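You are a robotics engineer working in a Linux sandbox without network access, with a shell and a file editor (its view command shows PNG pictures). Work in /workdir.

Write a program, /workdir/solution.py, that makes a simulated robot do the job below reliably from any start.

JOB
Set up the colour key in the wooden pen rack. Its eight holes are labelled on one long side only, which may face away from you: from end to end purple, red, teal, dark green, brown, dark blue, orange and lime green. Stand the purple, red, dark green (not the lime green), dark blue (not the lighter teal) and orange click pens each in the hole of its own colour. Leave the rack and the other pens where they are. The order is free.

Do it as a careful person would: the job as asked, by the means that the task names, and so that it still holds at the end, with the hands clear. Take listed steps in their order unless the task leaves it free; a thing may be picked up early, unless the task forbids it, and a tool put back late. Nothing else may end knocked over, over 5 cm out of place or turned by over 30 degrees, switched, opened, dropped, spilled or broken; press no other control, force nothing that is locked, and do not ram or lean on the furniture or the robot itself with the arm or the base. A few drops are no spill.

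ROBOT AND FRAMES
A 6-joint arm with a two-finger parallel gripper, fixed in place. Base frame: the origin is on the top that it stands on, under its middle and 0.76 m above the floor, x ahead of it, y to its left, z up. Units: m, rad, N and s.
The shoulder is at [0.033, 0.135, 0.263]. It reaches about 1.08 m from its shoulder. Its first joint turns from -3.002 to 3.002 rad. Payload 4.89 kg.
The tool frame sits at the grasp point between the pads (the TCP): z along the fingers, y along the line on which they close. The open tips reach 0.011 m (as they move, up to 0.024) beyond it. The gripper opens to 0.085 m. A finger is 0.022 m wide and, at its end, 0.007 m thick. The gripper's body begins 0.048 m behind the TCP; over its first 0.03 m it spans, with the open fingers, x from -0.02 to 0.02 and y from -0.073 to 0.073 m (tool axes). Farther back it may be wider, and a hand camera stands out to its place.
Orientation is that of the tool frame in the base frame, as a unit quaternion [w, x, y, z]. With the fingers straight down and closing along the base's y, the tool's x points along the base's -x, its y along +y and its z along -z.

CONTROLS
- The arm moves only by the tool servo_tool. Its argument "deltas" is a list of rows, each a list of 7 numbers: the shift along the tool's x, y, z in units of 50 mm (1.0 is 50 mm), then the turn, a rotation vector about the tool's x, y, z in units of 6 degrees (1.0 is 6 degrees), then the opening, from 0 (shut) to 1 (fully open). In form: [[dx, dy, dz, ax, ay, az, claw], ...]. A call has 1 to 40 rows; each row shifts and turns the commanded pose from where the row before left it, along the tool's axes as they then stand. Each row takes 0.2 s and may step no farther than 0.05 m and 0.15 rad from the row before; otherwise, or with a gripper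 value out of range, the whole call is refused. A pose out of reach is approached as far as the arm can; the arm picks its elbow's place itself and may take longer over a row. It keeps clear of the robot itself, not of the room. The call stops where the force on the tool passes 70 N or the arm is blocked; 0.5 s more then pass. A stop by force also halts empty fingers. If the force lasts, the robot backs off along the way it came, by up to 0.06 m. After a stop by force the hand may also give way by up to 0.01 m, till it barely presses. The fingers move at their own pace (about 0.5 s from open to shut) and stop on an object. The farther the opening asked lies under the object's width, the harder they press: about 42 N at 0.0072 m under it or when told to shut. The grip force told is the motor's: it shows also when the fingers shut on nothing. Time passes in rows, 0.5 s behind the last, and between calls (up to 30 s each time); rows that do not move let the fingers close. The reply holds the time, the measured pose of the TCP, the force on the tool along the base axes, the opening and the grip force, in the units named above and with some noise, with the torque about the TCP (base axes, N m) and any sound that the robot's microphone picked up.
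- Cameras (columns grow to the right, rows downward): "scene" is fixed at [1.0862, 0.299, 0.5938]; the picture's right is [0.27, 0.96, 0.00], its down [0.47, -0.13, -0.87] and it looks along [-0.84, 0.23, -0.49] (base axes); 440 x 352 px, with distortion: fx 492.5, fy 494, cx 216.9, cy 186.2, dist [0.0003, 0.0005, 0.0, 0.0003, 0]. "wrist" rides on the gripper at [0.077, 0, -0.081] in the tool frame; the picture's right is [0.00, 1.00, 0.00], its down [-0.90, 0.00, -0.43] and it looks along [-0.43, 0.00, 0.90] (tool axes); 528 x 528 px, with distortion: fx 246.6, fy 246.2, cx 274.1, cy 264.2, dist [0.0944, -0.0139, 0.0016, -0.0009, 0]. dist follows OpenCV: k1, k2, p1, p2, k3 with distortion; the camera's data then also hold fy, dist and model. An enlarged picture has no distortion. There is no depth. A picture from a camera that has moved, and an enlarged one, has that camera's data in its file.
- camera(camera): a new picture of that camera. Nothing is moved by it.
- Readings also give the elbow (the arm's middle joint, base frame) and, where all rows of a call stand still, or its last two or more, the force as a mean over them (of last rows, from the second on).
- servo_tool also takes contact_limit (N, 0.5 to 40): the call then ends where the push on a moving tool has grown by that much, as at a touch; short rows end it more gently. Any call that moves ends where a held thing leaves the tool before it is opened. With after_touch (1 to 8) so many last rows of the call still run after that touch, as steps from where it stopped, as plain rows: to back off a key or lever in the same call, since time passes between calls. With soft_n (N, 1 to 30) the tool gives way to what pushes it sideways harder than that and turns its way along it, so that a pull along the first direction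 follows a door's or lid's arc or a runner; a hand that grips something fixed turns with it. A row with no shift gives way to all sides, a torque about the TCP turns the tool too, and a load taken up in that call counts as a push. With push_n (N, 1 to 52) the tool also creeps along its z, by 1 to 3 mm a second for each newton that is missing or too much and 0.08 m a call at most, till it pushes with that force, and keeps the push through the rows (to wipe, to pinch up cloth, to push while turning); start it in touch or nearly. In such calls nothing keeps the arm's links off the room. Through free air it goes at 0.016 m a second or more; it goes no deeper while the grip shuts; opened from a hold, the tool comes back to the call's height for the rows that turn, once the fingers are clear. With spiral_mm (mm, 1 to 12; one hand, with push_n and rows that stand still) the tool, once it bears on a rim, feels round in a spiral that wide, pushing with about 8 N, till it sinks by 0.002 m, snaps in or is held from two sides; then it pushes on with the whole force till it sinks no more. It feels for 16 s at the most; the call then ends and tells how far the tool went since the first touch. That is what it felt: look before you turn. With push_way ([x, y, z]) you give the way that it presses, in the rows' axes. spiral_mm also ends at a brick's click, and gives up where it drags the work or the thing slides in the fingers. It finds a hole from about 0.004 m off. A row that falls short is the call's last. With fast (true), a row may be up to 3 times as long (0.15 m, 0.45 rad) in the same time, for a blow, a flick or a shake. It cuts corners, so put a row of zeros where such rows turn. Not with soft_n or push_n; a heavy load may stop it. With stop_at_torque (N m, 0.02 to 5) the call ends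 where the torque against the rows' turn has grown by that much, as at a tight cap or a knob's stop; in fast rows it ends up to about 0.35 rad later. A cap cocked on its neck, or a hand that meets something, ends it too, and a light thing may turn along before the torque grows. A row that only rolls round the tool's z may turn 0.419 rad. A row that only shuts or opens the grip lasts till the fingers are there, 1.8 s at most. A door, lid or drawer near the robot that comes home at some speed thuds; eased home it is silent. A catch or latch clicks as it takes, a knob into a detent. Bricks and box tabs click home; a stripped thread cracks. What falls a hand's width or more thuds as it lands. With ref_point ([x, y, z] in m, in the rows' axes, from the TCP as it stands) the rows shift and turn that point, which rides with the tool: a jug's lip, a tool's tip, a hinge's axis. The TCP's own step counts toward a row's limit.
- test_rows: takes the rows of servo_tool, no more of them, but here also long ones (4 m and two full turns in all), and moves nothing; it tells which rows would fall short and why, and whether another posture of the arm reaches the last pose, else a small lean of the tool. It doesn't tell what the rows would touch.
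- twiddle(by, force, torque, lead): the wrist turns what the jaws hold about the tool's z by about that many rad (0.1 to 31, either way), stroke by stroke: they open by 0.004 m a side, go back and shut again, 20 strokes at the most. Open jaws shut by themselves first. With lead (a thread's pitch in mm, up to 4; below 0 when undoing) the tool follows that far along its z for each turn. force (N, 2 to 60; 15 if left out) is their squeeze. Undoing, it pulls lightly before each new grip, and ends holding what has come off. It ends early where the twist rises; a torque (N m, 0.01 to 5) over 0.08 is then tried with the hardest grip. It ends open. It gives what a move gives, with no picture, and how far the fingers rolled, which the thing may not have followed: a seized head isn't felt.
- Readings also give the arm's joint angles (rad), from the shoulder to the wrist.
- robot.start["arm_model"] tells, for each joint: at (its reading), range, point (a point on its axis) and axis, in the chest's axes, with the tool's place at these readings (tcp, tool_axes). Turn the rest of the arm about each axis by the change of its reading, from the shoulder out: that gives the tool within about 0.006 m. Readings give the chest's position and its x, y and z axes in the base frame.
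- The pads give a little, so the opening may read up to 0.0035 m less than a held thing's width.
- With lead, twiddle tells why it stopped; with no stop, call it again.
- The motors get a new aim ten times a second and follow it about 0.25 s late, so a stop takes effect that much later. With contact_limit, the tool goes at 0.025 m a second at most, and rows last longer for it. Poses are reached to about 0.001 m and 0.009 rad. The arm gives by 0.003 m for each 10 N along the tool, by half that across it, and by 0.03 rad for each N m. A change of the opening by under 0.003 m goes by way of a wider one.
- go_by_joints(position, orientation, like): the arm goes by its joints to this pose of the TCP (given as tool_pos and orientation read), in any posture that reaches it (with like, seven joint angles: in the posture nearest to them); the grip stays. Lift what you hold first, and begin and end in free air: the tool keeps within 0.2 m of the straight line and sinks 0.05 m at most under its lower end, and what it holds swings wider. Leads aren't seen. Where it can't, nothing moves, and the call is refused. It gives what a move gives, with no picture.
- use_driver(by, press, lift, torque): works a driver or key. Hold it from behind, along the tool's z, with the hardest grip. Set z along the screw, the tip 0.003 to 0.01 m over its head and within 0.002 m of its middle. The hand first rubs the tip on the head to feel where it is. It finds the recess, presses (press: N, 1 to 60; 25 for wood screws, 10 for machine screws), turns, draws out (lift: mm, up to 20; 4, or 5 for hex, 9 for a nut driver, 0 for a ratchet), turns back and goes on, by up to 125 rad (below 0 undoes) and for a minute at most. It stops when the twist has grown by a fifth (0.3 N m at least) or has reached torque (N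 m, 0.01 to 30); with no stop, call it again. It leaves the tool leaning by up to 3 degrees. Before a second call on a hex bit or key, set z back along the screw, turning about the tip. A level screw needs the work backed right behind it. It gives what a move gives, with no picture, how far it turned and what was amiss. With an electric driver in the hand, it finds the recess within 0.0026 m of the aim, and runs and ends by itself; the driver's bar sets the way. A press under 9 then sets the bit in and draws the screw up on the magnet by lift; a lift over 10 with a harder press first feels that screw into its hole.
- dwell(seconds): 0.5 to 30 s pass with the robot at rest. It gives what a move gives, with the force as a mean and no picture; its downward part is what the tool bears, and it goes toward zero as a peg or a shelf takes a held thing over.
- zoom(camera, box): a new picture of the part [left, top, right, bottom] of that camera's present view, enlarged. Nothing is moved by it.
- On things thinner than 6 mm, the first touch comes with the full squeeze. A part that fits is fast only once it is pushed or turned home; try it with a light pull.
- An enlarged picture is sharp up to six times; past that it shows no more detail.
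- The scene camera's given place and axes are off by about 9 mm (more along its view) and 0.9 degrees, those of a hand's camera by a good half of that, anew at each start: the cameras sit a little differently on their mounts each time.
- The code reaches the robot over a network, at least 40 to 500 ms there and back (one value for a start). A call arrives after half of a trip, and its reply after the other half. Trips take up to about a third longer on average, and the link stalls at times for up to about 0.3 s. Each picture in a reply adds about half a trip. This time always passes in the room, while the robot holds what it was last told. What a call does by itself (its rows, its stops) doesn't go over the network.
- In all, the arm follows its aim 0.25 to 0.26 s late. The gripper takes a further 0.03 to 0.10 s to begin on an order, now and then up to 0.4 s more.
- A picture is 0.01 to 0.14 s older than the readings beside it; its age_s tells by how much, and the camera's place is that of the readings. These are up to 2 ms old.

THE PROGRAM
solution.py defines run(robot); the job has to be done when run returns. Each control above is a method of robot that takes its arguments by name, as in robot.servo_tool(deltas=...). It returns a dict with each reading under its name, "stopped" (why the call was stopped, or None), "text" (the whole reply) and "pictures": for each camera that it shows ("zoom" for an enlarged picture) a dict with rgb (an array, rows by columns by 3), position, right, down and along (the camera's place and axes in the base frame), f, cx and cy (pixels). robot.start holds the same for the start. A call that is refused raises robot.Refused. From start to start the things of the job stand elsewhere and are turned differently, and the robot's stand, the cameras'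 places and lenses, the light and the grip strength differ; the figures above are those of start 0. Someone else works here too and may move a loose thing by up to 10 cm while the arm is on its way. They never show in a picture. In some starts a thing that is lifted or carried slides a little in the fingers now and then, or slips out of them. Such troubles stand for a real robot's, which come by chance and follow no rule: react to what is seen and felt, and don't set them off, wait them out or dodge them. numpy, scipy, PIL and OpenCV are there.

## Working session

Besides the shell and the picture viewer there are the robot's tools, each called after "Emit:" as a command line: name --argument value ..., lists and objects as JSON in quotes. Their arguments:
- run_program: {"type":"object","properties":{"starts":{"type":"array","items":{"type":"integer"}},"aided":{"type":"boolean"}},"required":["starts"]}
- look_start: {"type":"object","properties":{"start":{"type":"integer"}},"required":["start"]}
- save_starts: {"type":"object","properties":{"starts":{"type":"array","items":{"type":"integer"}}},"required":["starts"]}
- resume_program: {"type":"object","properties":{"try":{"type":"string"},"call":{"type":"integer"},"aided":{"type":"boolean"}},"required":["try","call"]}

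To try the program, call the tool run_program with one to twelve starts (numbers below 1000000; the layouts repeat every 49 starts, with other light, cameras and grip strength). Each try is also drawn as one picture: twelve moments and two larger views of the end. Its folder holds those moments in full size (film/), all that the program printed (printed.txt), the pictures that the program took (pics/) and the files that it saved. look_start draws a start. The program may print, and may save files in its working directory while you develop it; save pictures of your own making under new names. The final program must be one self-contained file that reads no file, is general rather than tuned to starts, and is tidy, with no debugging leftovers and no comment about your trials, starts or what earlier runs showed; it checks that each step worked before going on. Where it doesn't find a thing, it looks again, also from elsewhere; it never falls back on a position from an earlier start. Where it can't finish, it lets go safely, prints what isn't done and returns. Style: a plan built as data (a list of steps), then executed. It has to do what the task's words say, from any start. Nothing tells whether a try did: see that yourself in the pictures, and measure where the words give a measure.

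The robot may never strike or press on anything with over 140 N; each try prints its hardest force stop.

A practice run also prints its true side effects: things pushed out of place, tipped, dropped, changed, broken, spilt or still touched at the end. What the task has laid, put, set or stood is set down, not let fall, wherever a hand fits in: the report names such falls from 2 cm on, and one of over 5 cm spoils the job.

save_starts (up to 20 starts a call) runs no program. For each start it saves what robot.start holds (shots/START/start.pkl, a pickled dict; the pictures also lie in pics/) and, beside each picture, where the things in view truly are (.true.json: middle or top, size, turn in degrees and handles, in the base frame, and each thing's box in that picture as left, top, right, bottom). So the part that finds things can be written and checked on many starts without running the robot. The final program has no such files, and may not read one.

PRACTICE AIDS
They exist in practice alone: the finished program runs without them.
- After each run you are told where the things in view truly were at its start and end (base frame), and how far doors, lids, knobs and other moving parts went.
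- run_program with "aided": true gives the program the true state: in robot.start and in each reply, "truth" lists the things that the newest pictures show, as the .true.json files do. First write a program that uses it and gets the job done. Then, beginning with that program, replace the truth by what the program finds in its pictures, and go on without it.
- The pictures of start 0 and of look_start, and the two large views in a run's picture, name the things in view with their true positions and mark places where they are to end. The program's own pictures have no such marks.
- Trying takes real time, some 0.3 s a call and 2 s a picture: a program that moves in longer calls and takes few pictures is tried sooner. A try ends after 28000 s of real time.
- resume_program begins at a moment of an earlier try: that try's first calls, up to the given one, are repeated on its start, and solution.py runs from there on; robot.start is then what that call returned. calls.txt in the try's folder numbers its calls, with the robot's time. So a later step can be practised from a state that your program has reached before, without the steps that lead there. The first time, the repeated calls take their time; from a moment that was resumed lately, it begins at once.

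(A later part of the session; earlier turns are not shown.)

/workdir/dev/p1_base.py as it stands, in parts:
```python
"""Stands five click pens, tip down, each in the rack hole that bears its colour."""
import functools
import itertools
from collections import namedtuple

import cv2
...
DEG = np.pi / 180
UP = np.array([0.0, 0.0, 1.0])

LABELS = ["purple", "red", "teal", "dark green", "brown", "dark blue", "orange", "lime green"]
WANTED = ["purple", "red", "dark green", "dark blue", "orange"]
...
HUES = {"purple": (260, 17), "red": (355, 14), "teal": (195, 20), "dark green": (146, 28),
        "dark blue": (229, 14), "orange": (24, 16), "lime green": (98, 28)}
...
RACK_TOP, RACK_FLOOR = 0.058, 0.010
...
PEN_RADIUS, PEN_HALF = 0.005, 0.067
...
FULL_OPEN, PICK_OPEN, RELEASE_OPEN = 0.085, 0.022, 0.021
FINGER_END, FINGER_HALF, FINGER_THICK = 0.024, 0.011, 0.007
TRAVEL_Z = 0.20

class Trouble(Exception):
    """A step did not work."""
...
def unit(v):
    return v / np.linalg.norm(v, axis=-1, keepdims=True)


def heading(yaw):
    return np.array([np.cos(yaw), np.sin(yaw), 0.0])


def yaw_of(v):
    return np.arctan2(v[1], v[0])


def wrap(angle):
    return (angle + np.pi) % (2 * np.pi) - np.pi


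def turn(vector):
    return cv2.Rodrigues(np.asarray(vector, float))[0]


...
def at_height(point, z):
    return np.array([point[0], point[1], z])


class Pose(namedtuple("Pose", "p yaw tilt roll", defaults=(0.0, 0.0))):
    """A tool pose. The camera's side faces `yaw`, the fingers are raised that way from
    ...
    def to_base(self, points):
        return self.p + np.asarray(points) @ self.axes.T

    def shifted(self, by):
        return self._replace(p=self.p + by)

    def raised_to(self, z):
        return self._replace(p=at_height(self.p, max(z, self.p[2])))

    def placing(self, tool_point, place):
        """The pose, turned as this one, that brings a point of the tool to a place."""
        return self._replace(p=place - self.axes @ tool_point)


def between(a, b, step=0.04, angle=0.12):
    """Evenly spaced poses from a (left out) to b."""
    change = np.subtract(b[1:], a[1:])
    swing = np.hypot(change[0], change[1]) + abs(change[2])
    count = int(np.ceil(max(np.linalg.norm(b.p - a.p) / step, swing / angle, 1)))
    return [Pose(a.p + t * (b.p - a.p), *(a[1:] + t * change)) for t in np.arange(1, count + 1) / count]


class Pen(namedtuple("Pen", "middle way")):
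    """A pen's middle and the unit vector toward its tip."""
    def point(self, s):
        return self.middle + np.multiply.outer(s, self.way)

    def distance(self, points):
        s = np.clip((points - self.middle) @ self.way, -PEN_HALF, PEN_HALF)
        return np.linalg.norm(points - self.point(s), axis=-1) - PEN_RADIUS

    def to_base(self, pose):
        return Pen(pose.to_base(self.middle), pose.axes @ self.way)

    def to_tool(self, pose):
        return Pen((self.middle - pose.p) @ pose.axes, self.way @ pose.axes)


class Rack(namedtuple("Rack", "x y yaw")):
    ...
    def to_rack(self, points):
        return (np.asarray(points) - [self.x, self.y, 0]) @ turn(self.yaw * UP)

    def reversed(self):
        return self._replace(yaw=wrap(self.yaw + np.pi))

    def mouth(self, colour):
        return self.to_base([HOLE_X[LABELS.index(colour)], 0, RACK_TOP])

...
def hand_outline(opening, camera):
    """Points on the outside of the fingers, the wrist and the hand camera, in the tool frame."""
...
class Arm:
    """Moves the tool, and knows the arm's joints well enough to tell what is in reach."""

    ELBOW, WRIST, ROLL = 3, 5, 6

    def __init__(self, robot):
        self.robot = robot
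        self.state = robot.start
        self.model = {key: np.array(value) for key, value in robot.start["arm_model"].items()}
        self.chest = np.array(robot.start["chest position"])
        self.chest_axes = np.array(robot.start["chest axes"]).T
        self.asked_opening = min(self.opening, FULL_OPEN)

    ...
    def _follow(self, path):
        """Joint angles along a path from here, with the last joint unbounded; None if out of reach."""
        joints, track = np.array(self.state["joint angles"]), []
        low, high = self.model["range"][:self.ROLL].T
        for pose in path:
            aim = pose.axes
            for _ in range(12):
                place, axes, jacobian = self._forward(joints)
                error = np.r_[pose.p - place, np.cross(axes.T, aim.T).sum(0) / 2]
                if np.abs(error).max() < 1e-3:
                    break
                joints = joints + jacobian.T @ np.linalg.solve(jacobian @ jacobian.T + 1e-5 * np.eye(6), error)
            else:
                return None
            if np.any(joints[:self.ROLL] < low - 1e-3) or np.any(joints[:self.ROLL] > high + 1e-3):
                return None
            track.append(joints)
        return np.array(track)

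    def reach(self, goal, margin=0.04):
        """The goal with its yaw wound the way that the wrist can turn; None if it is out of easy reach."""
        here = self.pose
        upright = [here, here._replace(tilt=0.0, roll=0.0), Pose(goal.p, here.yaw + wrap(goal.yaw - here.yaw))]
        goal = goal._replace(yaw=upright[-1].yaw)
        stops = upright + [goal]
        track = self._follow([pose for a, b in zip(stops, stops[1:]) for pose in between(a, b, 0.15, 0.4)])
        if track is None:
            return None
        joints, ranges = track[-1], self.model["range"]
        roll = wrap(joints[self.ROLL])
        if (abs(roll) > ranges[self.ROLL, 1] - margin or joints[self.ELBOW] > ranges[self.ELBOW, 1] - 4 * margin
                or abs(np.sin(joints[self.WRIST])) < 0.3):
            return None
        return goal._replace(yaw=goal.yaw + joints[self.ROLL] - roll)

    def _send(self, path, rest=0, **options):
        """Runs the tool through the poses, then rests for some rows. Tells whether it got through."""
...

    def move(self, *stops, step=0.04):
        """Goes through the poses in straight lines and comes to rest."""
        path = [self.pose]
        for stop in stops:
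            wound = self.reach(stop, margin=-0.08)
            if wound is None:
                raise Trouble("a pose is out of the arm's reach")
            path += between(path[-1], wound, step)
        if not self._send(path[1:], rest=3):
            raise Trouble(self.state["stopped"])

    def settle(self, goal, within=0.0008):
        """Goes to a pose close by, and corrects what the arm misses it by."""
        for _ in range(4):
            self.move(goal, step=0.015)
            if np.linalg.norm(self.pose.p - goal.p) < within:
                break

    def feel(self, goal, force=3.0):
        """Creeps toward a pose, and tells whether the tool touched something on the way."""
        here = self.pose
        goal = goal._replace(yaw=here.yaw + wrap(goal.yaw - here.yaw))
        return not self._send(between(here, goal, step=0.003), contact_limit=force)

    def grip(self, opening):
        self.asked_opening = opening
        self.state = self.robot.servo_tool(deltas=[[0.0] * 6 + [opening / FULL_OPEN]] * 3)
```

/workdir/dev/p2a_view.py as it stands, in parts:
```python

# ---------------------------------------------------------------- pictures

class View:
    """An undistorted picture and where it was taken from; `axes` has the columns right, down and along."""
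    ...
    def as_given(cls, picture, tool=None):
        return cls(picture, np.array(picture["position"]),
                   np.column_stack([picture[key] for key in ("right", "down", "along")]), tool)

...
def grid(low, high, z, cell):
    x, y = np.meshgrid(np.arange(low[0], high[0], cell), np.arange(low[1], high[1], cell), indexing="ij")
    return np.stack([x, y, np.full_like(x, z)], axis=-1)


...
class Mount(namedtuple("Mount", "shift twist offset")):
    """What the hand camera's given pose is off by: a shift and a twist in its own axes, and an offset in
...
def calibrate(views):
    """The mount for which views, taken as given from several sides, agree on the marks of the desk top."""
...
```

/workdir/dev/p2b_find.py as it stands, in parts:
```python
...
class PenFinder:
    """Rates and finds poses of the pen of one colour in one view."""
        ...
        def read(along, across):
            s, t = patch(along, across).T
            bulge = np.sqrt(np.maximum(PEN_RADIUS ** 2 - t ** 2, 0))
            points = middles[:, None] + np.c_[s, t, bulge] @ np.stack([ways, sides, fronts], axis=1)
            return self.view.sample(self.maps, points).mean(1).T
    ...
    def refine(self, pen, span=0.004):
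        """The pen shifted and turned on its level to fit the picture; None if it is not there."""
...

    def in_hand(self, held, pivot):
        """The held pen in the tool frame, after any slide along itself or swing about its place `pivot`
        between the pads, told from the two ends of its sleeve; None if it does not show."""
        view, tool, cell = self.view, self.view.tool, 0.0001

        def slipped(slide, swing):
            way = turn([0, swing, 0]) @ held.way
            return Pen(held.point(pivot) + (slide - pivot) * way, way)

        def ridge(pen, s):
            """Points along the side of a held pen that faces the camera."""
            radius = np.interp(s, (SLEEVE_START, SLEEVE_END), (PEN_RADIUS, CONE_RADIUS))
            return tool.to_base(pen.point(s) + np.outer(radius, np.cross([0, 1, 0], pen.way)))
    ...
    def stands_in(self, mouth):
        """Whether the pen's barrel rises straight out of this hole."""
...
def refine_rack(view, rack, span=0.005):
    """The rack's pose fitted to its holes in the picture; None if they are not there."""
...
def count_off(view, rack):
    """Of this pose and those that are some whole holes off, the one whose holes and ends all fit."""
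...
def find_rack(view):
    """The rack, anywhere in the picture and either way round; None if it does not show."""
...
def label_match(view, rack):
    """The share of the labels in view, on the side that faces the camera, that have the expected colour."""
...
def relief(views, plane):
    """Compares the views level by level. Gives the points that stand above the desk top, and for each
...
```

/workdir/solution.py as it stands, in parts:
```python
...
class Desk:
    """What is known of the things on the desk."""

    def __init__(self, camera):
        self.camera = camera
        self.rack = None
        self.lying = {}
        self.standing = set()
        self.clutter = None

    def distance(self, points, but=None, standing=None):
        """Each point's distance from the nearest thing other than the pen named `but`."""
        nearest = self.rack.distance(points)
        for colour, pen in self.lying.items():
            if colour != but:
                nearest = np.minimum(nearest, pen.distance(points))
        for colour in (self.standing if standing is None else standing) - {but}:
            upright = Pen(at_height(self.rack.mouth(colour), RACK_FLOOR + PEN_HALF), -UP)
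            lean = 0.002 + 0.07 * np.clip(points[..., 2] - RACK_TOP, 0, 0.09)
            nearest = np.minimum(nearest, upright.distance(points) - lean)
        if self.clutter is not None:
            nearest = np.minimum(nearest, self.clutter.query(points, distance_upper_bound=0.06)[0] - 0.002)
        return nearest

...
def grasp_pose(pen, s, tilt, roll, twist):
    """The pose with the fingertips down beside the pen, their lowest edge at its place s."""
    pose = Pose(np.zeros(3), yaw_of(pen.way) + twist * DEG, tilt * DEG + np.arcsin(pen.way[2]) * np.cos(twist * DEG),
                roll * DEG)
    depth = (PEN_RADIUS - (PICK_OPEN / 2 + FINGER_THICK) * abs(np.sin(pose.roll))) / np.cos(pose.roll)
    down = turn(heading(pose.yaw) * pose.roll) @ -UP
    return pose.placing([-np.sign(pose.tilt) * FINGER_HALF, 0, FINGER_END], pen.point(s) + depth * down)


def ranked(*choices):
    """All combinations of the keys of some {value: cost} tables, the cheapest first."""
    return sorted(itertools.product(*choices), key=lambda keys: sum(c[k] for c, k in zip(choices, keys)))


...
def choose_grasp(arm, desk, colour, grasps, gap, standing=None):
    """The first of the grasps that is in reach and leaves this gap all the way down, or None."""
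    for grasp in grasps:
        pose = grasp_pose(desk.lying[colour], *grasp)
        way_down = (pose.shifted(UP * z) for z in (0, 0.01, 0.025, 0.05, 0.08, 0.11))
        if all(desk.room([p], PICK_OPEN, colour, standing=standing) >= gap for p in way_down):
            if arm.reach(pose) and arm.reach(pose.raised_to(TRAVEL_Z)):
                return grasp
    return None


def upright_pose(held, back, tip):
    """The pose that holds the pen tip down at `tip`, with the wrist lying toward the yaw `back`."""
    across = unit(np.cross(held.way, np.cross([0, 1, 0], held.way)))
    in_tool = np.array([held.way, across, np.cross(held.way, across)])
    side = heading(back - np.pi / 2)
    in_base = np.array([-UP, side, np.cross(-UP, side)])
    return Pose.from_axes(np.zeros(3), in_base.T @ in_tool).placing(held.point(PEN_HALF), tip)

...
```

View /workdir/dev/b.png

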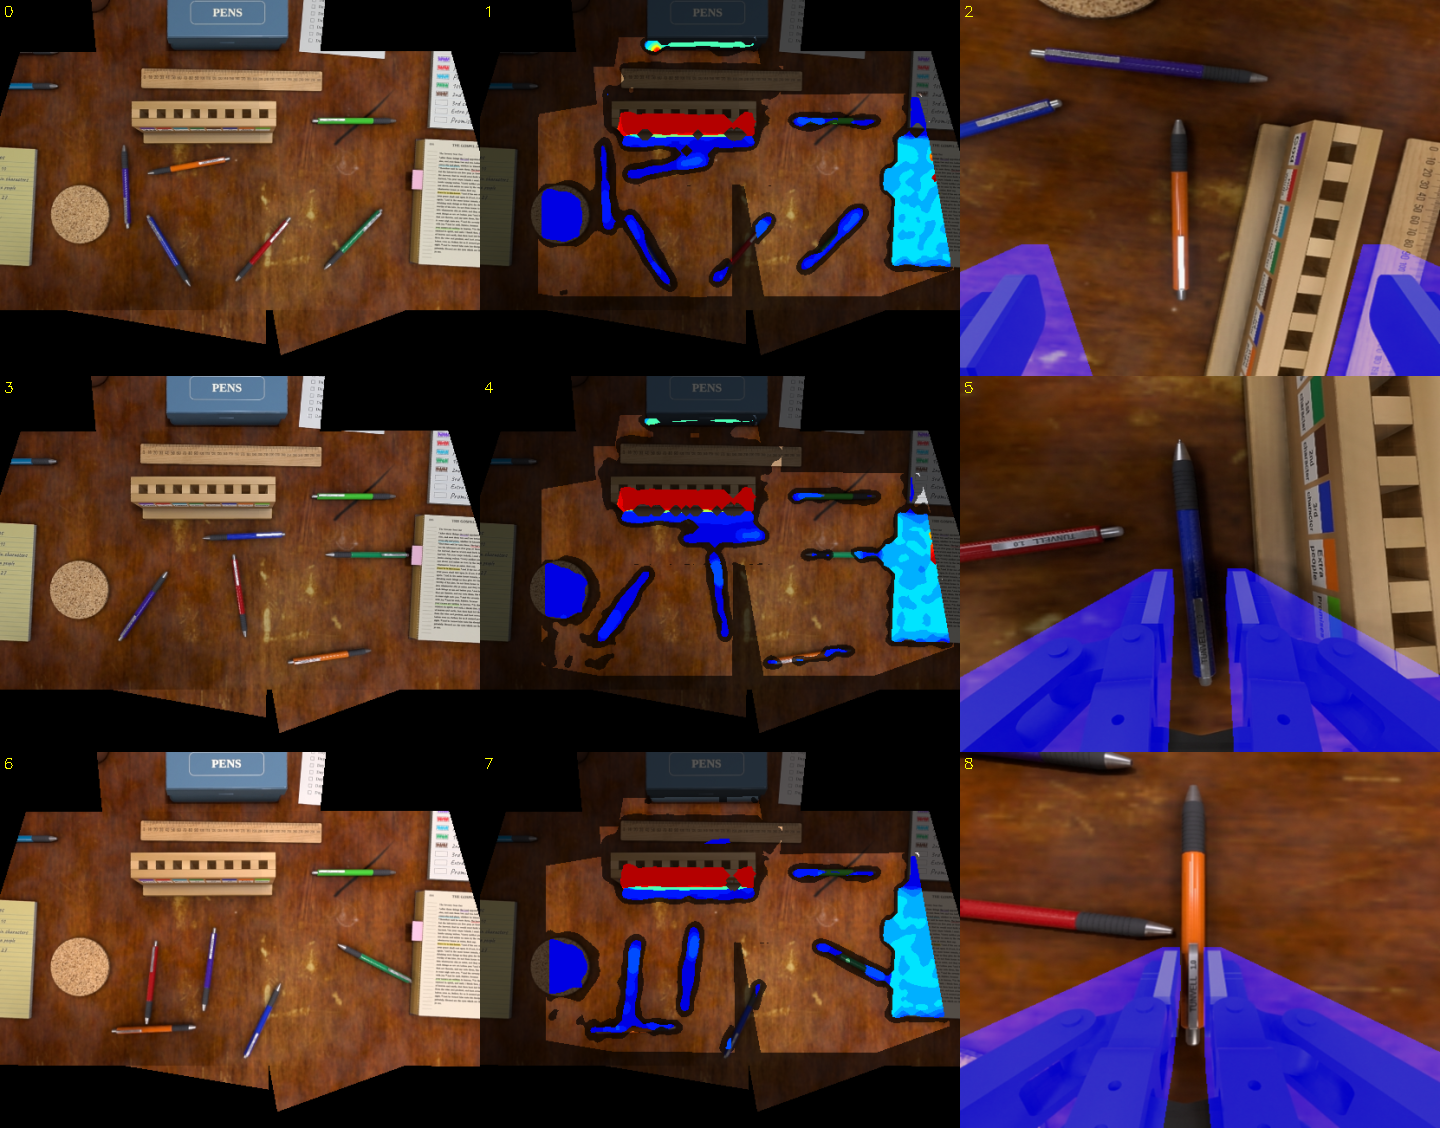

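```bash
cd /workdir; python3 - <<'EOF'
s=open('dev/p1_base.py').read()
s=s.replace('''from collections import namedtuple
''','''from collections import Counter, namedtuple
from dataclasses import dataclass, field, replace
''')
s=s.replace('''    ELBOW, WRIST, ROLL = 3, 5, 6
''','''    SHOULDER, ELBOW, WRIST, ROLL = 1, 3, 5, 6
    # The upper arm leans back no farther than this, since no camera shows what is behind it.
    LEAN_BACK = -0.08
''')
s=s.replace('''        low, high = self.model["range"][:self.ROLL].T
''','''        low, high = self.model["range"][:self.ROLL].T.copy()
        low[self.SHOULDER] = min(self.LEAN_BACK, joints[self.SHOULDER] - 0.02)
''')
s=s.replace('''                or abs(np.sin(joints[self.WRIST])) < 0.3):''','''                or joints[self.SHOULDER] < self.LEAN_BACK + 2 * margin or abs(np.sin(joints[self.WRIST])) < 0.3 + margin / 2):''')
a=s.index('    def move(self'); b=s.index('    def settle(')
s=s[:a]+'''    def route(self, *stops, step=0.04):
        """The path from here through the poses in straight lines; None if the arm cannot follow it."""
        path = [self.pose]
        for stop in stops:
            wound = self.reach(stop, margin=-0.08)
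            if wound is None:
                return None
            path += between(path[-1], wound, step)
        return None if self._follow(path) is None else path[1:]

    def move(self, *stops, step=0.04):
        """Goes through the poses in straight lines and comes to rest."""
        path = self.route(*stops, step=step)
        if path is None:
            raise Trouble("a pose is out of the arm's reach")
        if not self._send(path, rest=3):
            raise Trouble(self.state["stopped"])

'''+s[b:]
open('dev/p1_base.py','w').write(s)
EOF
cat > dev/p3_desk.py <<'EOF'


# ---------------------------------------------------------------- the desk and the room on it

@dataclass
class Desk:
    """What is known of the things on the desk."""

    camera: tuple                                # the hand camera's place in the tool frame
    rack: Rack = None
    lying: dict = field(default_factory=dict)    # the pens on the desk top, by colour
    standing: set = field(default_factory=set)   # the colours that stand in the rack
    clutter: cKDTree = None                      # points on all other things
    spots: np.ndarray = None                     # points amid bare desk top

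    def distance(self, points, but=None):
        """Each point's distance from the nearest thing other than the pen named `but`."""
        nearest = self.rack.distance(points)
        for colour, pen in self.lying.items():
            if colour != but:
                nearest = np.minimum(nearest, pen.distance(points))
        for colour in self.standing - {but}:
            upright = Pen(at_height(self.rack.mouth(colour), RACK_FLOOR + PEN_HALF + PEN_RADIUS), -UP)
            lean = 0.002 + 0.07 * np.clip(points[..., 2] - RACK_TOP, 0, 0.09)
            nearest = np.minimum(nearest, upright.distance(points) - lean)
        if self.clutter is not None:
            nearest = np.minimum(nearest, self.clutter.query(points, distance_upper_bound=0.06)[0] - 0.002)
        return nearest

    def room(self, poses, opening, but=None, held=None):
        """The least gap that the hand, and a pen held in it, leave at any of the poses. The fingertips
        alone may come down to the desk top."""
        outline = hand_outline(opening, self.camera)
        fingertip = outline[:, 2] > -0.02
        if held is not None:
            outline = np.vstack([outline, held.point(ALONG_PEN)])
            fingertip = np.r_[fingertip, np.zeros(len(ALONG_PEN), bool)]
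        points = np.array([pose.to_base(outline) for pose in poses])
        return min(self.distance(points, but).min(), points[:, ~fingertip, 2].min())

    def propped(self, colour):
        """Whether the pen lies across something else."""
        return self.distance(self.lying[colour].point(ALONG_PEN), colour).min() < 0.001

    def at_the_end(self, colour, pen):
        """The desk as it will be with this pen lying and all the other wanted ones in the rack."""
        lying = {other: self.lying[other] for other in self.lying.keys() - WANTED}
        return replace(self, lying={**lying, colour: pen}, standing=set(WANTED))


def grasp_pose(pen, s, tilt, roll, twist):
    """The pose with the fingertips down beside the pen, their lowest edge at its place s."""
    pose = Pose(np.zeros(3), yaw_of(pen.way) + twist * DEG, tilt * DEG, roll * DEG)
    depth = (PEN_RADIUS - (PICK_OPEN / 2 + FINGER_THICK) * abs(np.sin(pose.roll))) / np.cos(pose.roll)
    down = turn(heading(pose.yaw) * pose.roll) @ -UP
    return pose.placing([-np.sign(pose.tilt) * FINGER_HALF, 0, FINGER_END], pen.point(s) + depth * down)


def ranked(*choices):
    """All combinations of the keys of some {value: cost} tables, the cheapest first."""
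    return sorted(itertools.product(*choices), key=lambda keys: sum(c[k] for c, k in zip(choices, keys)))


# Place on the pen (m), then tilt, roll and twist (degrees), each with its cost. Standing grasps leave the
# pen's front free for the hole; shifting grasps only serve to lay it somewhere handier.
STANDING_GRASPS = ranked({-0.018: 0, -0.012: 1, -0.024: 1, -0.007: 3, -0.034: 4, -0.045: 5},
                         {30: 0, 22: 1.2, 40: 2.2}, {0: 0, 5: 2.5, -5: 2.5}, {0: 0, 5: 1.5, -5: 1.5, 10: 3, -10: 3})
SHIFTING_GRASPS = ranked({0.0: 0, 0.015: 0.5, -0.013: 0.6, 0.04: 2, -0.03: 3, -0.05: 4},
                         {0: 0, 15: 1, 30: 2, 45: 3}, {0: 0, 6: 2, -6: 2, 11: 5, -11: 5, 15: 9, -15: 9},
                         {0: 0, 180: 0.1})


def choose_grasp(arm, desk, colour, grasps, gap=0.003):
    """The first of the grasps that is in reach and leaves this gap all the way down, or None."""
    for grasp in grasps:
        pose = grasp_pose(desk.lying[colour], *grasp)
        way_down = (pose.shifted(UP * z) for z in (0, 0.01, 0.025, 0.05, 0.08, 0.11))
        if all(desk.room([p], PICK_OPEN, colour) >= gap for p in way_down):
            if arm.reach(pose) and arm.reach(pose.raised_to(LOOK_Z)):
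                return grasp
    return None


def any_grasp(arm, desk, colour):
    """A standing grasp if there is one, else a shifting grasp, else None."""
    return (not desk.propped(colour) and choose_grasp(arm, desk, colour, STANDING_GRASPS)
            or choose_grasp(arm, desk, colour, SHIFTING_GRASPS, 0.002)
            or choose_grasp(arm, desk, colour, SHIFTING_GRASPS, -0.001))


def laying_pose(arm, desk, colour, held):
    """A pose that lays the held pen on bare desk top, where a standing grasp fits; or None."""
    here, options = arm.pose, []
    for change in np.arange(-180, 180, 30) * DEG:
        level = Pose(np.zeros(3), here.yaw + change, np.arctan(held.way[2] / held.way[0]))
        outlines = desk.spots[:, None] + np.outer(ALONG_PEN, level.axes @ held.way)
        merits = (np.minimum(desk.distance(outlines).min(1), 0.05)
                  - 0.03 * np.linalg.norm(desk.spots - here.p, axis=1) - 0.002 * abs(change))
        options += [(merits[i], level.placing(held.middle, desk.spots[i])) for i in np.argsort(-merits)[:25]]
    for _, pose in sorted(options, key=lambda option: -option[0]):
        if desk.room([pose, pose.shifted(0.04 * UP)], PICK_OPEN) > 0.008 and arm.reach(pose):
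            if choose_grasp(arm, desk.at_the_end(colour, held.to_base(pose)), colour, STANDING_GRASPS[:1], 0.008):
                return pose
    return None


def upright_pose(held, back, tip):
    """The pose that holds the pen tip down at `tip`, with the wrist lying toward the yaw `back`."""
    return Pose(np.zeros(3), back, np.arctan2(-held.way[0], held.way[2])).placing(held.point(PEN_HALF), tip)
EOF
sed -i 's/^TRAVEL_Z = 0.20/LOOK_Z = 0.20/; s/^SLEEVE_START, SLEEVE_END, CONE_RADIUS = .*/&\nALONG_PEN = np.linspace(-PEN_HALF, PEN_HALF, 21)/; s/^FINGER_END, FINGER_HALF, FINGER_THICK = .*/&\nPINCH_POINT = np.array([-0.007, 0.0, 0.021])/' dev/p1_base.py
cat > dev/p4_job.py <<'EOF'


# ---------------------------------------------------------------- the steps

# Parts of the hand camera's picture, as shares of its size: left, top, right, bottom.
AHEAD_LEFT, AHEAD, AHEAD_RIGHT = (0, 0, 0.55, 0.55), (0.225, 0, 0.775, 0.55), (0.45, 0, 1, 0.55)
BELOW, FINGERS, PEN_TIP = (0.25, 0.25, 0.75, 0.75), (0.12, 0.15, 0.88, 0.91), (0.18, 0.02, 0.82, 0.66)

# Places for the hand camera: along the rack, in front of it and height (m), then turn and tilt (degrees).
OVER_DESK = [(0.03, 0.14, 0.46, 0, 8), (0.24, 0.14, 0.40, -80, 8), (-0.16, 0.16, 0.40, 80, 8)]
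OVER_RACK, BEHIND_RACK = (0, 0, 0.30, 0, 8), (0, -0.12, 0.30, 180, 12)
BEFORE_RACK = [(0, 0.16, 0.29, 0, 38), (0.08, 0.22, 0.28, 20, 45), (-0.08, 0.22, 0.28, -20, 45)]


class Job:
    """The steps of the job. Each raises Trouble unless it has seen or felt that it worked."""

    def __init__(self, robot):
        self.robot, self.arm = robot, Arm(robot)
        tool = self.arm.pose
        self.desk = Desk(tuple((robot.start["pictures"]["wrist"]["position"] - tool.p) @ tool.axes))
        self.mount = Mount(np.zeros(3), np.zeros(3), np.zeros(3))
        self.front = None    # the yaw that the rack's open side faces
        self.back = None     # the yaw that the wrist lies toward while a pen goes in
        self.grasp = None    # the grasp for the pen at hand
        self.held = None     # the held pen in the tool frame
        self.colour = None   # its colour

    # Looking and getting about.

    def look(self, part):
        rows, columns = np.shape(self.robot.start["pictures"]["wrist"]["rgb"])[:2]
        box = [round(share * size) for share, size in zip(part, (columns, rows, columns, rows))]
        picture = self.robot.zoom(camera="wrist", box=box)["pictures"]["zoom"]
        return self.mount.view(picture, self.arm.pose, self.arm.opening)

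    def look_from(self, places, parts=(AHEAD,)):
        """Goes to each of these camera places that is in reach, and yields the views from it."""
        for along, ahead, height, swivel, tilt in places:
            place = self.desk.rack._replace(yaw=self.front).to_base([ahead, along, height])
            pose = Pose(np.zeros(3), self.front + np.pi + swivel * DEG, tilt * DEG).placing(self.desk.camera, place)
            if self.arm.reach(pose):
                self.travel(pose)
                self.open_wide()
                yield from map(self.look, parts)

    def open_wide(self):
        if self.arm.opening < FULL_OPEN - 0.005:
            self.arm.grip(FULL_OPEN)

    def travel(self, goal):
        """Goes straight up, across with the fingers down at the least height that leaves room, and down."""
        arm = self.arm
        for z in np.arange(0.08, 0.33, 0.03):
            first, last = arm.pose.raised_to(z), goal.raised_to(z)
            stops = [first, Pose(first.p, first.yaw), Pose(last.p, last.yaw), last]
            path = arm.route(*stops)
            across = [pose for pose in path or [] if pose.p[2] > z - 0.001]
            if across and self.desk.room(across, round(arm.opening, 2), held=self.held) > 0.02:
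                return arm.move(*stops, goal)
        raise Trouble("there is no free way for the hand")

    def note_pens(self, view):
        for colour in HUES.keys() - self.desk.standing:
            pen = PenFinder(view, colour).lying()
            if pen:
                self.desk.lying[colour] = pen

    def check_hold(self):
        if not 0.006 < self.arm.opening < 0.0145:
            raise Trouble("the fingers do not hold the pen")

    def over_hole(self, colour, up, away=0.0):
        """The pose with the held pen's tip so far above its hole's mouth and back from it."""
        return upright_pose(self.held, self.back, self.desk.rack.mouth(colour) + up * UP + away * heading(self.back))

    def look_past_tip(self, colour):
        """Measures anew how the pen sits in the fingers and where its hole is."""
        self.check_hold()
        view, known = self.look(PEN_TIP), self.desk.rack
        held = PenFinder(view, colour).in_hand(self.held)
        if held is None:
            raise Trouble("the pen does not show in the fingers")
        self.held = held
        rack = refine_rack(view, known)
        gap = count_off(view, rack).gap(known) if rack else np.inf
        if gap > 0.008 and label_match(view, known) < 0.7:
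            raise Trouble("the rack is not where it was")
        if 0.003 < gap <= 0.008:
            self.desk.rack = rack

    # Steps that get to know the desk.

    def spot_rack(self):
        """Finds the rack roughly: in the scene camera's picture, or else from a ring of places round the base."""
        scene = View.as_given(self.robot.start["pictures"]["scene"])
        rack = find_rack(scene)
        for bearing in np.array([0, 30, 60, 0, -30, -60]) * DEG:
            pose = Pose(0.6 * heading(bearing) + 0.38 * UP, bearing + np.pi)
            if rack is None and self.arm.route(pose):
                self.arm.move(pose)
                views = [View.as_given(self.robot.camera(camera="scene")["pictures"]["scene"]), self.look((0, 0, 1, 1))]
                rack = next(filter(None, map(find_rack, views)), None)
        if rack is None:
            raise Trouble("the rack does not show")
        self.desk.rack = rack
        self.front = rack.yaw + np.sign(rack.to_rack(scene.place)[1]) * np.pi / 2

    def survey(self):
        """Calibrates the hand camera, measures the rack, reads its labels and maps the pens and all else."""
        desk = self.desk
        views = [*self.look_from(OVER_DESK, (AHEAD_LEFT, AHEAD_RIGHT)), *self.look_from([BEFORE_RACK[0], OVER_RACK])]
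        self.mount = calibrate([View.as_given(view.picture, view.tool) for view in views])
        views = [self.mount.view(view.picture, view.tool, FULL_OPEN) for view in views]
        rack = next(filter(None, map(find_rack, views[::-1])), None)
        if rack is None:
            raise Trouble("the rack does not show from close by")
        self.front = rack.yaw + np.sign(wrap(self.front - rack.yaw)) * np.pi / 2
        desk.rack = rack
        desk.rack = self.read_labels(views)
        for view in views:
            self.note_pens(view)
        plane = grid(rack.to_base([0, 0, 0]) - 0.45, rack.to_base([0, 0, 0]) + 0.45, 0.0, 0.0015)
        raised, bare = relief(views, plane)
        desk.clutter = cKDTree(raised[desk.distance(raised * [1, 1, 0]) > 0.015])
        amid = ndimage.distance_transform_edt(ndimage.binary_closing(bare, iterations=15), 0.0015) > 0.05
        desk.spots = plane[::12, ::12][amid[::12, ::12]] + PEN_RADIUS * UP

    def read_labels(self, views):
        """The rack, turned the way round that its labels tell."""
        for view in itertools.chain(views[::-1], self.look_from([*BEFORE_RACK[1:], BEHIND_RACK])):
            for rack in (self.desk.rack, self.desk.rack.reversed()):
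                if label_match(view, rack) > label_match(view, rack.reversed()) + 0.45:
                    return rack
        raise Trouble("the rack's labels cannot be read")

    def inspect_rack(self):
        """Looks where the rack is now and which pens stand in their holes."""
        desk, seen, found = self.desk, set(), False
        for view in self.look_from(BEFORE_RACK):
            rack = find_rack(view) or refine_rack(view, desk.rack)
            if rack:
                rack = rack if np.cos(rack.yaw - desk.rack.yaw) > 0 else rack.reversed()
                if rack.gap(desk.rack) > 0.002:
                    self.front, desk.rack = self.front + wrap(rack.yaw - desk.rack.yaw), rack
                seen |= {colour for colour in WANTED if PenFinder(view, colour).stands_in(desk.rack.mouth(colour))}
                found = True
                if seen >= desk.standing:
                    break
        if not found:
            raise Trouble("the rack does not show")
        missing, desk.standing = desk.standing - seen, seen
        if missing:
            raise Trouble("a pen is no longer in its hole")

    # Steps for one pen.

    def find_pen(self, colour):
        """Brings the hand over the pen, until the pen shows there just as expected, and chooses a grasp."""
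        desk, expected = self.desk, None
        for _ in range(5):
            views = self.look_from([*OVER_DESK, OVER_RACK], (AHEAD_LEFT, AHEAD, AHEAD_RIGHT))
            while colour not in desk.lying:
                view, expected = next(views, None), None
                if view is None:
                    raise Trouble("the pen does not show anywhere")
                self.note_pens(view)
            pen = desk.lying[colour]
            self.grasp = any_grasp(self.arm, desk, colour)
            if self.grasp is None:
                raise Trouble("the hand cannot get at the pen")
            if expected and np.abs(pen.point(ALONG_PEN) - expected.point(ALONG_PEN)).max() < 0.01:
                return
            self.travel(grasp_pose(pen, *self.grasp).raised_to(LOOK_Z))
            self.open_wide()
            expected = desk.lying.pop(colour)
            self.note_pens(self.look(BELOW))
        raise Trouble("the pen does not stay in one place")

    def make_handy(self, colour):
        """Lays the pen elsewhere if it cannot be taken up for standing where it is."""
        if self.grasp not in STANDING_GRASPS:
            self.pick_up(colour)
            self.lay_down()
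            self.find_pen(colour)
        if self.grasp not in STANDING_GRASPS:
            raise Trouble("the pen still lies awkwardly")

    def pick_up(self, colour):
        arm, desk = self.arm, self.desk
        pose = grasp_pose(desk.lying[colour], *self.grasp)
        arm.grip(PICK_OPEN)
        arm.move(pose.raised_to(LOOK_Z), pose.shifted(0.035 * UP))
        arm.settle(pose.shifted(0.016 * UP))
        pen = PenFinder(self.look(FINGERS), colour).refine(desk.lying.pop(colour))
        if pen is None:
            raise Trouble("the pen is not between the fingers")
        desk.lying[colour] = pen
        pose = grasp_pose(pen, *self.grasp)
        arm.settle(pose.shifted(0.014 * UP))
        arm.feel(pose.shifted(-0.003 * UP))
        if arm.pose.p[2] > pose.p[2] + 0.004 and not desk.propped(colour):
            raise Trouble("the fingers meet something above the desk top")
        if pose.roll:
            arm.grip(0.014)
            arm.feel(arm.pose.shifted(-0.003 * UP))
        arm.grip(0.0)
        held = desk.lying.pop(colour).to_tool(arm.pose)
        if not 0.006 < arm.opening < 0.0145:
            arm.grip(PICK_OPEN)
            raise Trouble("the fingers did not shut on the pen")
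        self.held, self.colour = Pen(held.middle * [1, 0, 1], unit(held.way * [1, 0, 1])), colour

    def carry(self, colour):
        """Turns the pen tip down in front of the rack and brings it over its hole, from the roomiest side."""
        arm, desk = self.arm, self.desk

        def merit(back):
            tips = [desk.rack.mouth(colour) + up * UP + away * heading(back)
                    for up, away in ((RACK_FLOOR - RACK_TOP, 0), (-0.02, 0), (0.02, 0), (0.02, 0.02), (0.04, 0.14))]
            poses = [upright_pose(self.held, back, tip) for tip in tips]
            if not (arm.reach(poses[0]) and arm.reach(poses[-1])):
                return -np.inf
            return min(desk.room(poses, RELEASE_OPEN), 0.008) - 0.0005 * abs(back - self.front)

        self.back = max(self.front + np.arange(-40, 41, 10) * DEG, key=merit)
        self.travel(self.over_hole(colour, 0.04, 0.14))
        self.look_past_tip(colour)
        arm.move(self.over_hole(colour, 0.03, 0.05))
        self.look_past_tip(colour)
        arm.move(self.over_hole(colour, 0.03, 0.04), self.over_hole(colour, 0.025))

    def insert(self, colour):
        """Lowers the pen by feel until its tip rests on the hole's floor."""
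        arm = self.arm
        for away in (0, 0, 0.005, -0.005, 0.01, -0.01):
            arm.settle(self.over_hole(colour, 0.016))
            self.look_past_tip(colour)
            arm.settle(self.over_hole(colour, 0.01, away))
            touched = any(arm.feel(self.over_hole(colour, up, away)) for up in (0.004, -0.004, -0.014, -0.056))
            self.check_hold()
            if touched and self.held.to_base(arm.pose).point(PEN_HALF)[2] < RACK_FLOOR + 0.012:
                return
            arm.move(arm.pose.raised_to(self.over_hole(colour, 0.02).p[2]), step=0.015)
        raise Trouble("the pen does not go down its hole")

    def let_go(self, colour):
        arm, desk = self.arm, self.desk
        arm.grip(RELEASE_OPEN)
        self.held = None
        desk.standing.add(colour)
        arm.move(arm.pose.shifted(0.06 * heading(self.back) + 0.035 * UP), step=0.02)
        if not PenFinder(self.look(PEN_TIP), colour).stands_in(desk.rack.mouth(colour)):
            raise Trouble("the pen does not show in its hole")

    def lay_down(self):
        """Sets the held pen down on a free part of the desk top."""
        arm = self.arm
        self.check_hold()
        pose = laying_pose(arm, self.desk, self.colour, self.held)
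        if pose is None:
            raise Trouble("there is no free place for the pen")
        self.travel(pose.shifted(0.03 * UP))
        arm.feel(pose.shifted(-0.005 * UP))
        self.check_hold()
        self.desk.lying[self.colour], self.held = self.held.to_base(pose), None
        arm.grip(0.016)

    def give_up(self):
        """Lowers a pen that is still held until it rests on something, lets go and lifts the hand away."""
        arm = self.arm
        if self.held is not None:
            arm.feel(arm.pose._replace(p=at_height(arm.pose.p, 0.0)))
            arm.grip(RELEASE_OPEN)
        arm.move(arm.pose.raised_to(LOOK_Z + 0.02))


# ---------------------------------------------------------------- the plan

Step = namedtuple("Step", "action arguments", defaults=((),))
PEN_STEPS = [Job.find_pen, Job.make_handy, Job.pick_up, Job.carry, Job.insert, Job.let_go]
MOST_PLANS, TRIES_PER_PEN = 24, 7


def pen_order(job, failures):
    """The pens still to do: first those that standing pens would hem in, last those that lying pens do."""
    arm, desk = job.arm, job.desk

    def rank(colour):
        if colour not in desk.lying or failures[colour] and desk.propped(colour):
            return 0
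        grasp = any_grasp(arm, desk, colour)
        if grasp and not choose_grasp(arm, desk.at_the_end(colour, desk.lying[colour]), colour, STANDING_GRASPS[:40]):
            return 1
        return 2 if grasp in STANDING_GRASPS[:40] else 3

    left = [colour for colour in WANTED[::-1] if colour not in desk.standing and failures[colour] < TRIES_PER_PEN]
    return sorted(left, key=lambda colour: (failures[colour] // 3, rank(colour)))


def make_plan(job, failures):
    """The steps that lead on from what is known now."""
    if job.desk.spots is None:
        return [Step(Job.spot_rack), Step(Job.survey)]
    plan = [Step(Job.lay_down)] if job.held is not None else []
    if failures:
        plan.append(Step(Job.inspect_rack))
    plan += [Step(action, (colour,)) for colour in pen_order(job, failures) for action in PEN_STEPS]
    return plan + [Step(Job.inspect_rack)]


def execute(job, plan, failures):
    """Carries out the steps up to the first that fails, and tells whether all of them worked."""
    for action, arguments in plan:
        try:
            if job.desk.standing.isdisjoint(arguments):
                action(job, *arguments)
        except (Trouble, job.robot.Refused) as trouble:
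            print(f"{action.__name__}({', '.join(arguments)}): {trouble}")
            failures.update(arguments or [action])
            if job.arm.opening < 0.006:
                job.held = None
            return False
    return True


def run(robot):
    job, failures = Job(robot), Counter()
    for _ in range(MOST_PLANS):
        plan = make_plan(job, failures)
        if execute(job, plan, failures) and plan[-1].action is Job.inspect_rack:
            break
    else:
        execute(job, [Step(Job.give_up)], failures)
    left = [colour for colour in WANTED if colour not in job.desk.standing]
    print(f"Not done: these pens are not in their holes: {', '.join(left)}." if left else "All five pens stand in their holes.")
EOF
cat > dev/spy.py <<'EOF'

import pickle, traceback
np.set_printoptions(precision=1,suppress=True,linewidth=160)
TN={'purple':'purple','red':'red','dark green':'green','dark blue':'blue','orange':'orange'}
_run=run; LOG=[]; JOB=[]; LAST={}; CUR=['','']
_look=Job.look; _init=Job.__init__; _tip=Job.look_past_tip
def look(self,part):
    rows, columns = np.shape(self.robot.start["pictures"]["wrist"]["rgb"])[:2]
    box = [round(share * size) for share, size in zip(part, (columns, rows, columns, rows))]
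    c=self.robot.zoom(camera="wrist", box=box); arm=self.arm
    LOG.append(dict(tag=' '.join(CUR),part=part,pic=c['pictures']['zoom'],truth=c.get('truth',[]),state={k:v for k,v in arm.state.items() if k not in('pictures','truth')},mount=tuple(self.mount),held=self.held and tuple(self.held),rack=self.desk.rack and tuple(self.desk.rack),lying={k:tuple(v) for k,v in self.desk.lying.items()},grasp=self.grasp))
    for t in c.get('truth',[]):
        if 'centre' not in t or 'button' in t['name']: continue
        n=t['name']; p=np.array(t['centre']); mine=self.held is not None and n==TN[self.colour]+' click pen'
        if mine: LAST.pop(n,None); continue
        if n in LAST and np.linalg.norm(p-LAST[n])>0.004: print('  ~moved',n,CUR,round(arm.state['time']),LAST[n]*1000,p*1000)
        LAST[n]=p
    return self.mount.view(c['pictures']['zoom'], arm.pose, arm.opening)
def tip(self,colour):
    h,r=self.held,self.desk.rack; _tip(self,colour)
    d=(self.held.point(PEN_HALF)-h.point(PEN_HALF))*1000
    T={t['name']:t for t in LOG[-1]['truth']}; e=np.zeros(3)
    if TN[colour]+' click pen' in T: e=(self.held.to_base(self.arm.pose).middle-T[TN[colour]+' click pen']['centre'])*1000
    if np.linalg.norm(d)>2 or np.linalg.norm(e)>3: print('  ~slid',len(LOG)-1,CUR,d,round(np.cross(h.way,self.held.way)[1]/DEG,1),'err',e)
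    if r is not self.desk.rack: print('  ~rack',len(LOG)-1,CUR,np.subtract(self.desk.rack,r)*1000)
Job.look=look; Job.look_past_tip=tip
def execute(job, plan, failures, _e=execute):
    for step in plan:
        CUR[:]=[step.action.__name__,''.join(step.arguments)]
        if step.action is Job.make_handy and job.grasp!=STANDING_GRASPS[0]: print('  ~grasp',CUR[1],job.grasp)
        if not _e(job,[step],failures): print('  ~at',round(job.arm.state['time']),'pic',len(LOG)-1,job.arm.pose.p*1000,job.arm.opening); return False
    return True
def run(robot):
    try: _run(robot)
    except Exception: print(traceback.format_exc()[-900:])
    pickle.dump(LOG,open('log.pkl','wb'))
EOF
python3 - <<'EOF'
s=open('/workdir/dev/p1_base.py').read()
s=s.replace('''    def distance(self, points):
        local = self.to_rack(points)''','''    def gap(self, other):
        """How far its holes are, at most, from those of another pose."""
        return max(np.linalg.norm(self.mouth(colour) - other.mouth(colour)) for colour in LABELS)

    def distance(self, points):
        local = self.to_rack(points)''')
open('/workdir/dev/p1_base.py','w').write(s)
s=open('/workdir/dev/p2b_find.py').read()
s=s.replace('''    def in_hand(self, held, pivot):
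        """The held pen in the tool frame, after any slide along itself or swing about its place `pivot`
        between the pads, told from the two ends of its sleeve; None if it does not show."""
        view, tool, cell = self.view, self.view.tool, 0.0001
''','''    def in_hand(self, held):
        """The held pen in the tool frame, after any slide along itself or swing between the pads, told
        from the two ends of its sleeve; None if it does not show."""
        view, tool, cell = self.view, self.view.tool, 0.0001
        pivot = (PINCH_POINT - held.middle) @ held.way
''')
open('/workdir/dev/p2b_find.py','w').write(s)
EOF
cat > dev/build.sh <<'EOF'
cd /workdir
cat dev/p1_base.py dev/p2a_view.py dev/p2b_find.py dev/p3_desk.py dev/p4_job.py | grep -v '#DBG' > solution.py
[ "$1" = spy ] && cat dev/spy.py >> solution.py
python3 -c "import solution" && wc -l solution.py
EOF
bash dev/build.sh spy; cat dev/t4.py | head -30; ls shots | wc -l
```

```text
1160 solution.py
exec(open('dev/h.py').read())
ims=[]
for d in RUNS[:1]+RUNS[2:]:
    for v in views(d):
        if v.tag=='high':
            p=tpen(v,v.col); side=np.cross(UP,p.way)
            S,Tt=np.meshgrid(np.arange(-80,80,0.25)/1000,np.arange(-10,10,0.25)/1000)
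            im=v.sample(v.rgb,p.middle+S[...,None]*p.way+Tt[...,None]*side)
            def st(a):
                c=np.median(a.reshape(-1,3),0); h=cv2.cvtColor(c[None,None].astype(np.float32),cv2.COLOR_RGB2HSV)[0,0]; return '%3d %.2f %3d'%tuple(h)
            if len(ims)<100 and not(v.run=='start11' and v.T['green click pen']['centre'][1]<0.79): 
                print(v.run,v.col[-6:],'|',st(im[28:52,260:420]),'|',st(im[28:52,460:520]),'|',st(im[np.r_[0:10,70:80]]))
                im=im.astype(np.uint8); im[:5,::40]=255; ims.append(im)
sheet(ims[:24],'dev/a.png',3)
30
```

Emit:
run_program --starts '[11]' --aided true

```text
start 11: the program ran to its end; ended at 377 s after 183 calls; force stops 0; side effects: none; picture: runs/008_start11/film.png
truly, at the start (base frame, m): orange click pen middle [0.427, 0.422, 0.005], turned 92.0 degrees; orange rack hole top [0.162, 0.575, 0.01], turned 90.0 degrees; blue click pen middle [0.412, 0.604, 0.005], turned 154.0 degrees; blue rack hole top [0.162, 0.549, 0.01], turned 90.0 degrees; green click pen middle [0.314, 0.794, 0.005], turned -117.0 degrees; green rack hole top [0.162, 0.497, 0.01], turned 90.0 degrees; red click pen middle [0.351, 0.413, 0.005], turned -6.0 degrees; red rack hole top [0.163, 0.445, 0.01], turned 90.0 degrees; purple click pen middle [0.329, 0.512, 0.005], turned -8.0 degrees; purple rack hole top [0.163, 0.419, 0.01], turned 90.0 degrees; pen tin lid middle [0.001, 0.54, 0.026], turned to -0.0 degrees (shut 0.0, open 115.0); pen tin middle [0.0, 0.54, 0.012], turned 90.0 degrees; reading plan sheet middle [-0.06, 0.75, 0.0], its own corners [[0.038, 0.667, 0.0], [0.051, 0.815, 0.001], [-0.158, 0.833, 0.0], [-0.171, 0.685, 0.0]], 100% lying open; ruler middle [0.088,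 0.55, 0.002], turned 89.0 degrees; pen rack middle [0.162, 0.51, 0.029], turned 90.0 degrees; lime green pen clip middle [0.16, 0.72, 0.012], turned to -0.0 degrees (shut 0.0, open 9.0)
truly, at the end (base frame, m): orange click pen middle [0.16, 0.573, 0.077], turned 38.0 degrees; orange rack hole top [0.162, 0.575, 0.01], turned 90.0 degrees; blue click pen middle [0.165, 0.546, 0.08], turned 137.0 degrees; blue rack hole top [0.162, 0.549, 0.01], turned 90.0 degrees; green click pen middle [0.166, 0.5, 0.079], turned -135.0 degrees; green rack hole top [0.163, 0.497, 0.01], turned 90.0 degrees; red click pen middle [0.164, 0.445, 0.077], turned -19.0 degrees; red rack hole top [0.163, 0.445, 0.01], turned 90.0 degrees; purple click pen middle [0.164, 0.418, 0.077], turned 61.0 degrees; purple rack hole top [0.163, 0.419, 0.01], turned 90.0 degrees; red pen clip middle [0.171, 0.445, 0.122], turned to -0.0 degrees (shut 0.0, open 9.0); purple pen clip middle [0.17, 0.413, 0.122], turned to -0.0 degrees (shut 0.0, open 9.0); purple pen button middle [0.164, 0.418, 0.141], slid to -0.0 (shut 0.0, open 0.008); red pen button middle [0.164, 0.445, 0.141], slid to -0.0 (shut 0.0, open 0.008); green pen clip middle [0.176, 0.504, 0.123], turned to -0.0 degrees (shut 0.0, open 9.0); green pen button middle [0.17, 0.505, 0.14], slid to 0.0035 (shut 0.0, open 0.008)
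truly, parts that move: pen tin lid turns from 0 (shut) to 115 (open) degrees: -0 at the start, -0 to -0 on the way, -0 at the end; lime green pen clip turns from 0 (shut) to 9 (open) degrees: -0 at the start, -0 to -0 on the way, -0 at the end; purple pen clip turns from 0 (shut) to 9 (open) degrees: -0 at the start, -0 to -0 on the way, -0 at the end; blue pen clip turns from 0 (shut) to 9 (open) degrees: -0 at the start, -0 to -0 on the way, -0 at the end; red pen clip turns from 0 (shut) to 9 (open) degrees: -0 at the start, -0 to -0 on the way, -0 at the end; orange pen clip turns from 0 (shut) to 9 (open) degrees: -0 at the start, -0 to -0 on the way, -0 at the end; purple pen button slides from 0 (shut) to 8 (open) mm: -0 at the start, -0 to -0 on the way, -0 at the end; blue pen button slides from 0 (shut) to 8 (open) mm: 3.5 at the start, 3.5 to 3.5 on the way, 3.5 at the end
  ~grasp dark green (0.0, 0, 0, 0)
  ~moved green click pen ['make_handy', 'dark green'] 95 [314. 794.   5.] [308. 797.   5.]
  ~moved green pen clip ['make_handy', 'dark green'] 95 [335. 834.  12.] [353. 799.  12.]
  ~moved green pen clip ['carry', 'dark green'] 122 [353. 799.  12.] [306. 497. 207.]
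  ~moved green pen clip ['carry', 'dark green'] 124 [306. 497. 207.] [219. 494. 200.]
  ~moved green pen clip ['insert', 'dark green'] 130 [219. 494. 200.] [170. 496. 185.]
  ~moved green pen clip ['let_go', 'dark green'] 141 [170. 496. 185.] [176. 503. 123.]
  ~moved blue pen clip ['carry', 'dark blue'] 177 [452. 585.  12.] [310. 549. 208.]
  ~moved blue pen clip ['carry', 'dark blue'] 179 [310. 549. 208.] [221. 548. 199.]
  ~moved blue pen clip ['insert', 'dark blue'] 182 [221. 548. 199.] [171. 549. 186.]
  ~moved blue pen clip ['let_go', 'dark blue'] 197 [171. 549. 186.] [174. 545. 124.]
  ~moved red pen clip ['carry', 'red'] 222 [307. 418.  12.] [310. 446. 209.]
  ~moved red pen clip ['carry', 'red'] 224 [310. 446. 209.] [222. 445. 199.]
  ~moved red pen clip ['insert', 'red'] 232 [222. 445. 199.] [172. 445. 186.]
  ~moved red pen clip ['let_go', 'red'] 247 [172. 445. 186.] [171. 445. 122.]
  ~moved purple pen clip ['carry', 'purple'] 275 [285. 517.  12.] [278. 323. 210.]
  ~moved purple pen clip ['carry', 'purple'] 277 [278. 323. 210.] [207. 384. 199.]
  ~moved purple pen clip ['insert', 'purple'] 282 [207. 384. 199.] [169. 414. 185.]
  ~moved purple pen clip ['let_go', 'purple'] 294 [169. 414. 185.] [170. 413. 122.]
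  ~moved orange pen clip ['carry', 'orange'] 333 [428. 377.  12.] [300. 626. 209.]
  ~moved orange pen clip ['carry', 'orange'] 335 [300. 626. 209.] [216. 593. 199.]
  ~moved orange pen clip ['insert', 'orange'] 340 [216. 593. 199.] [170. 577. 185.]
  ~moved orange pen clip ['let_go', 'orange'] 352 [170. 577. 185.] [165. 574. 122.]
All five pens stand in their holes.
```

```bash
cd /workdir; sed -i "s/or 'button' in t\['name'\]: continue/or 'button' in t['name'] or 'clip' in t['name']: continue/" dev/spy.py; bash dev/build.sh spy
```

```text
1160 solution.py
```

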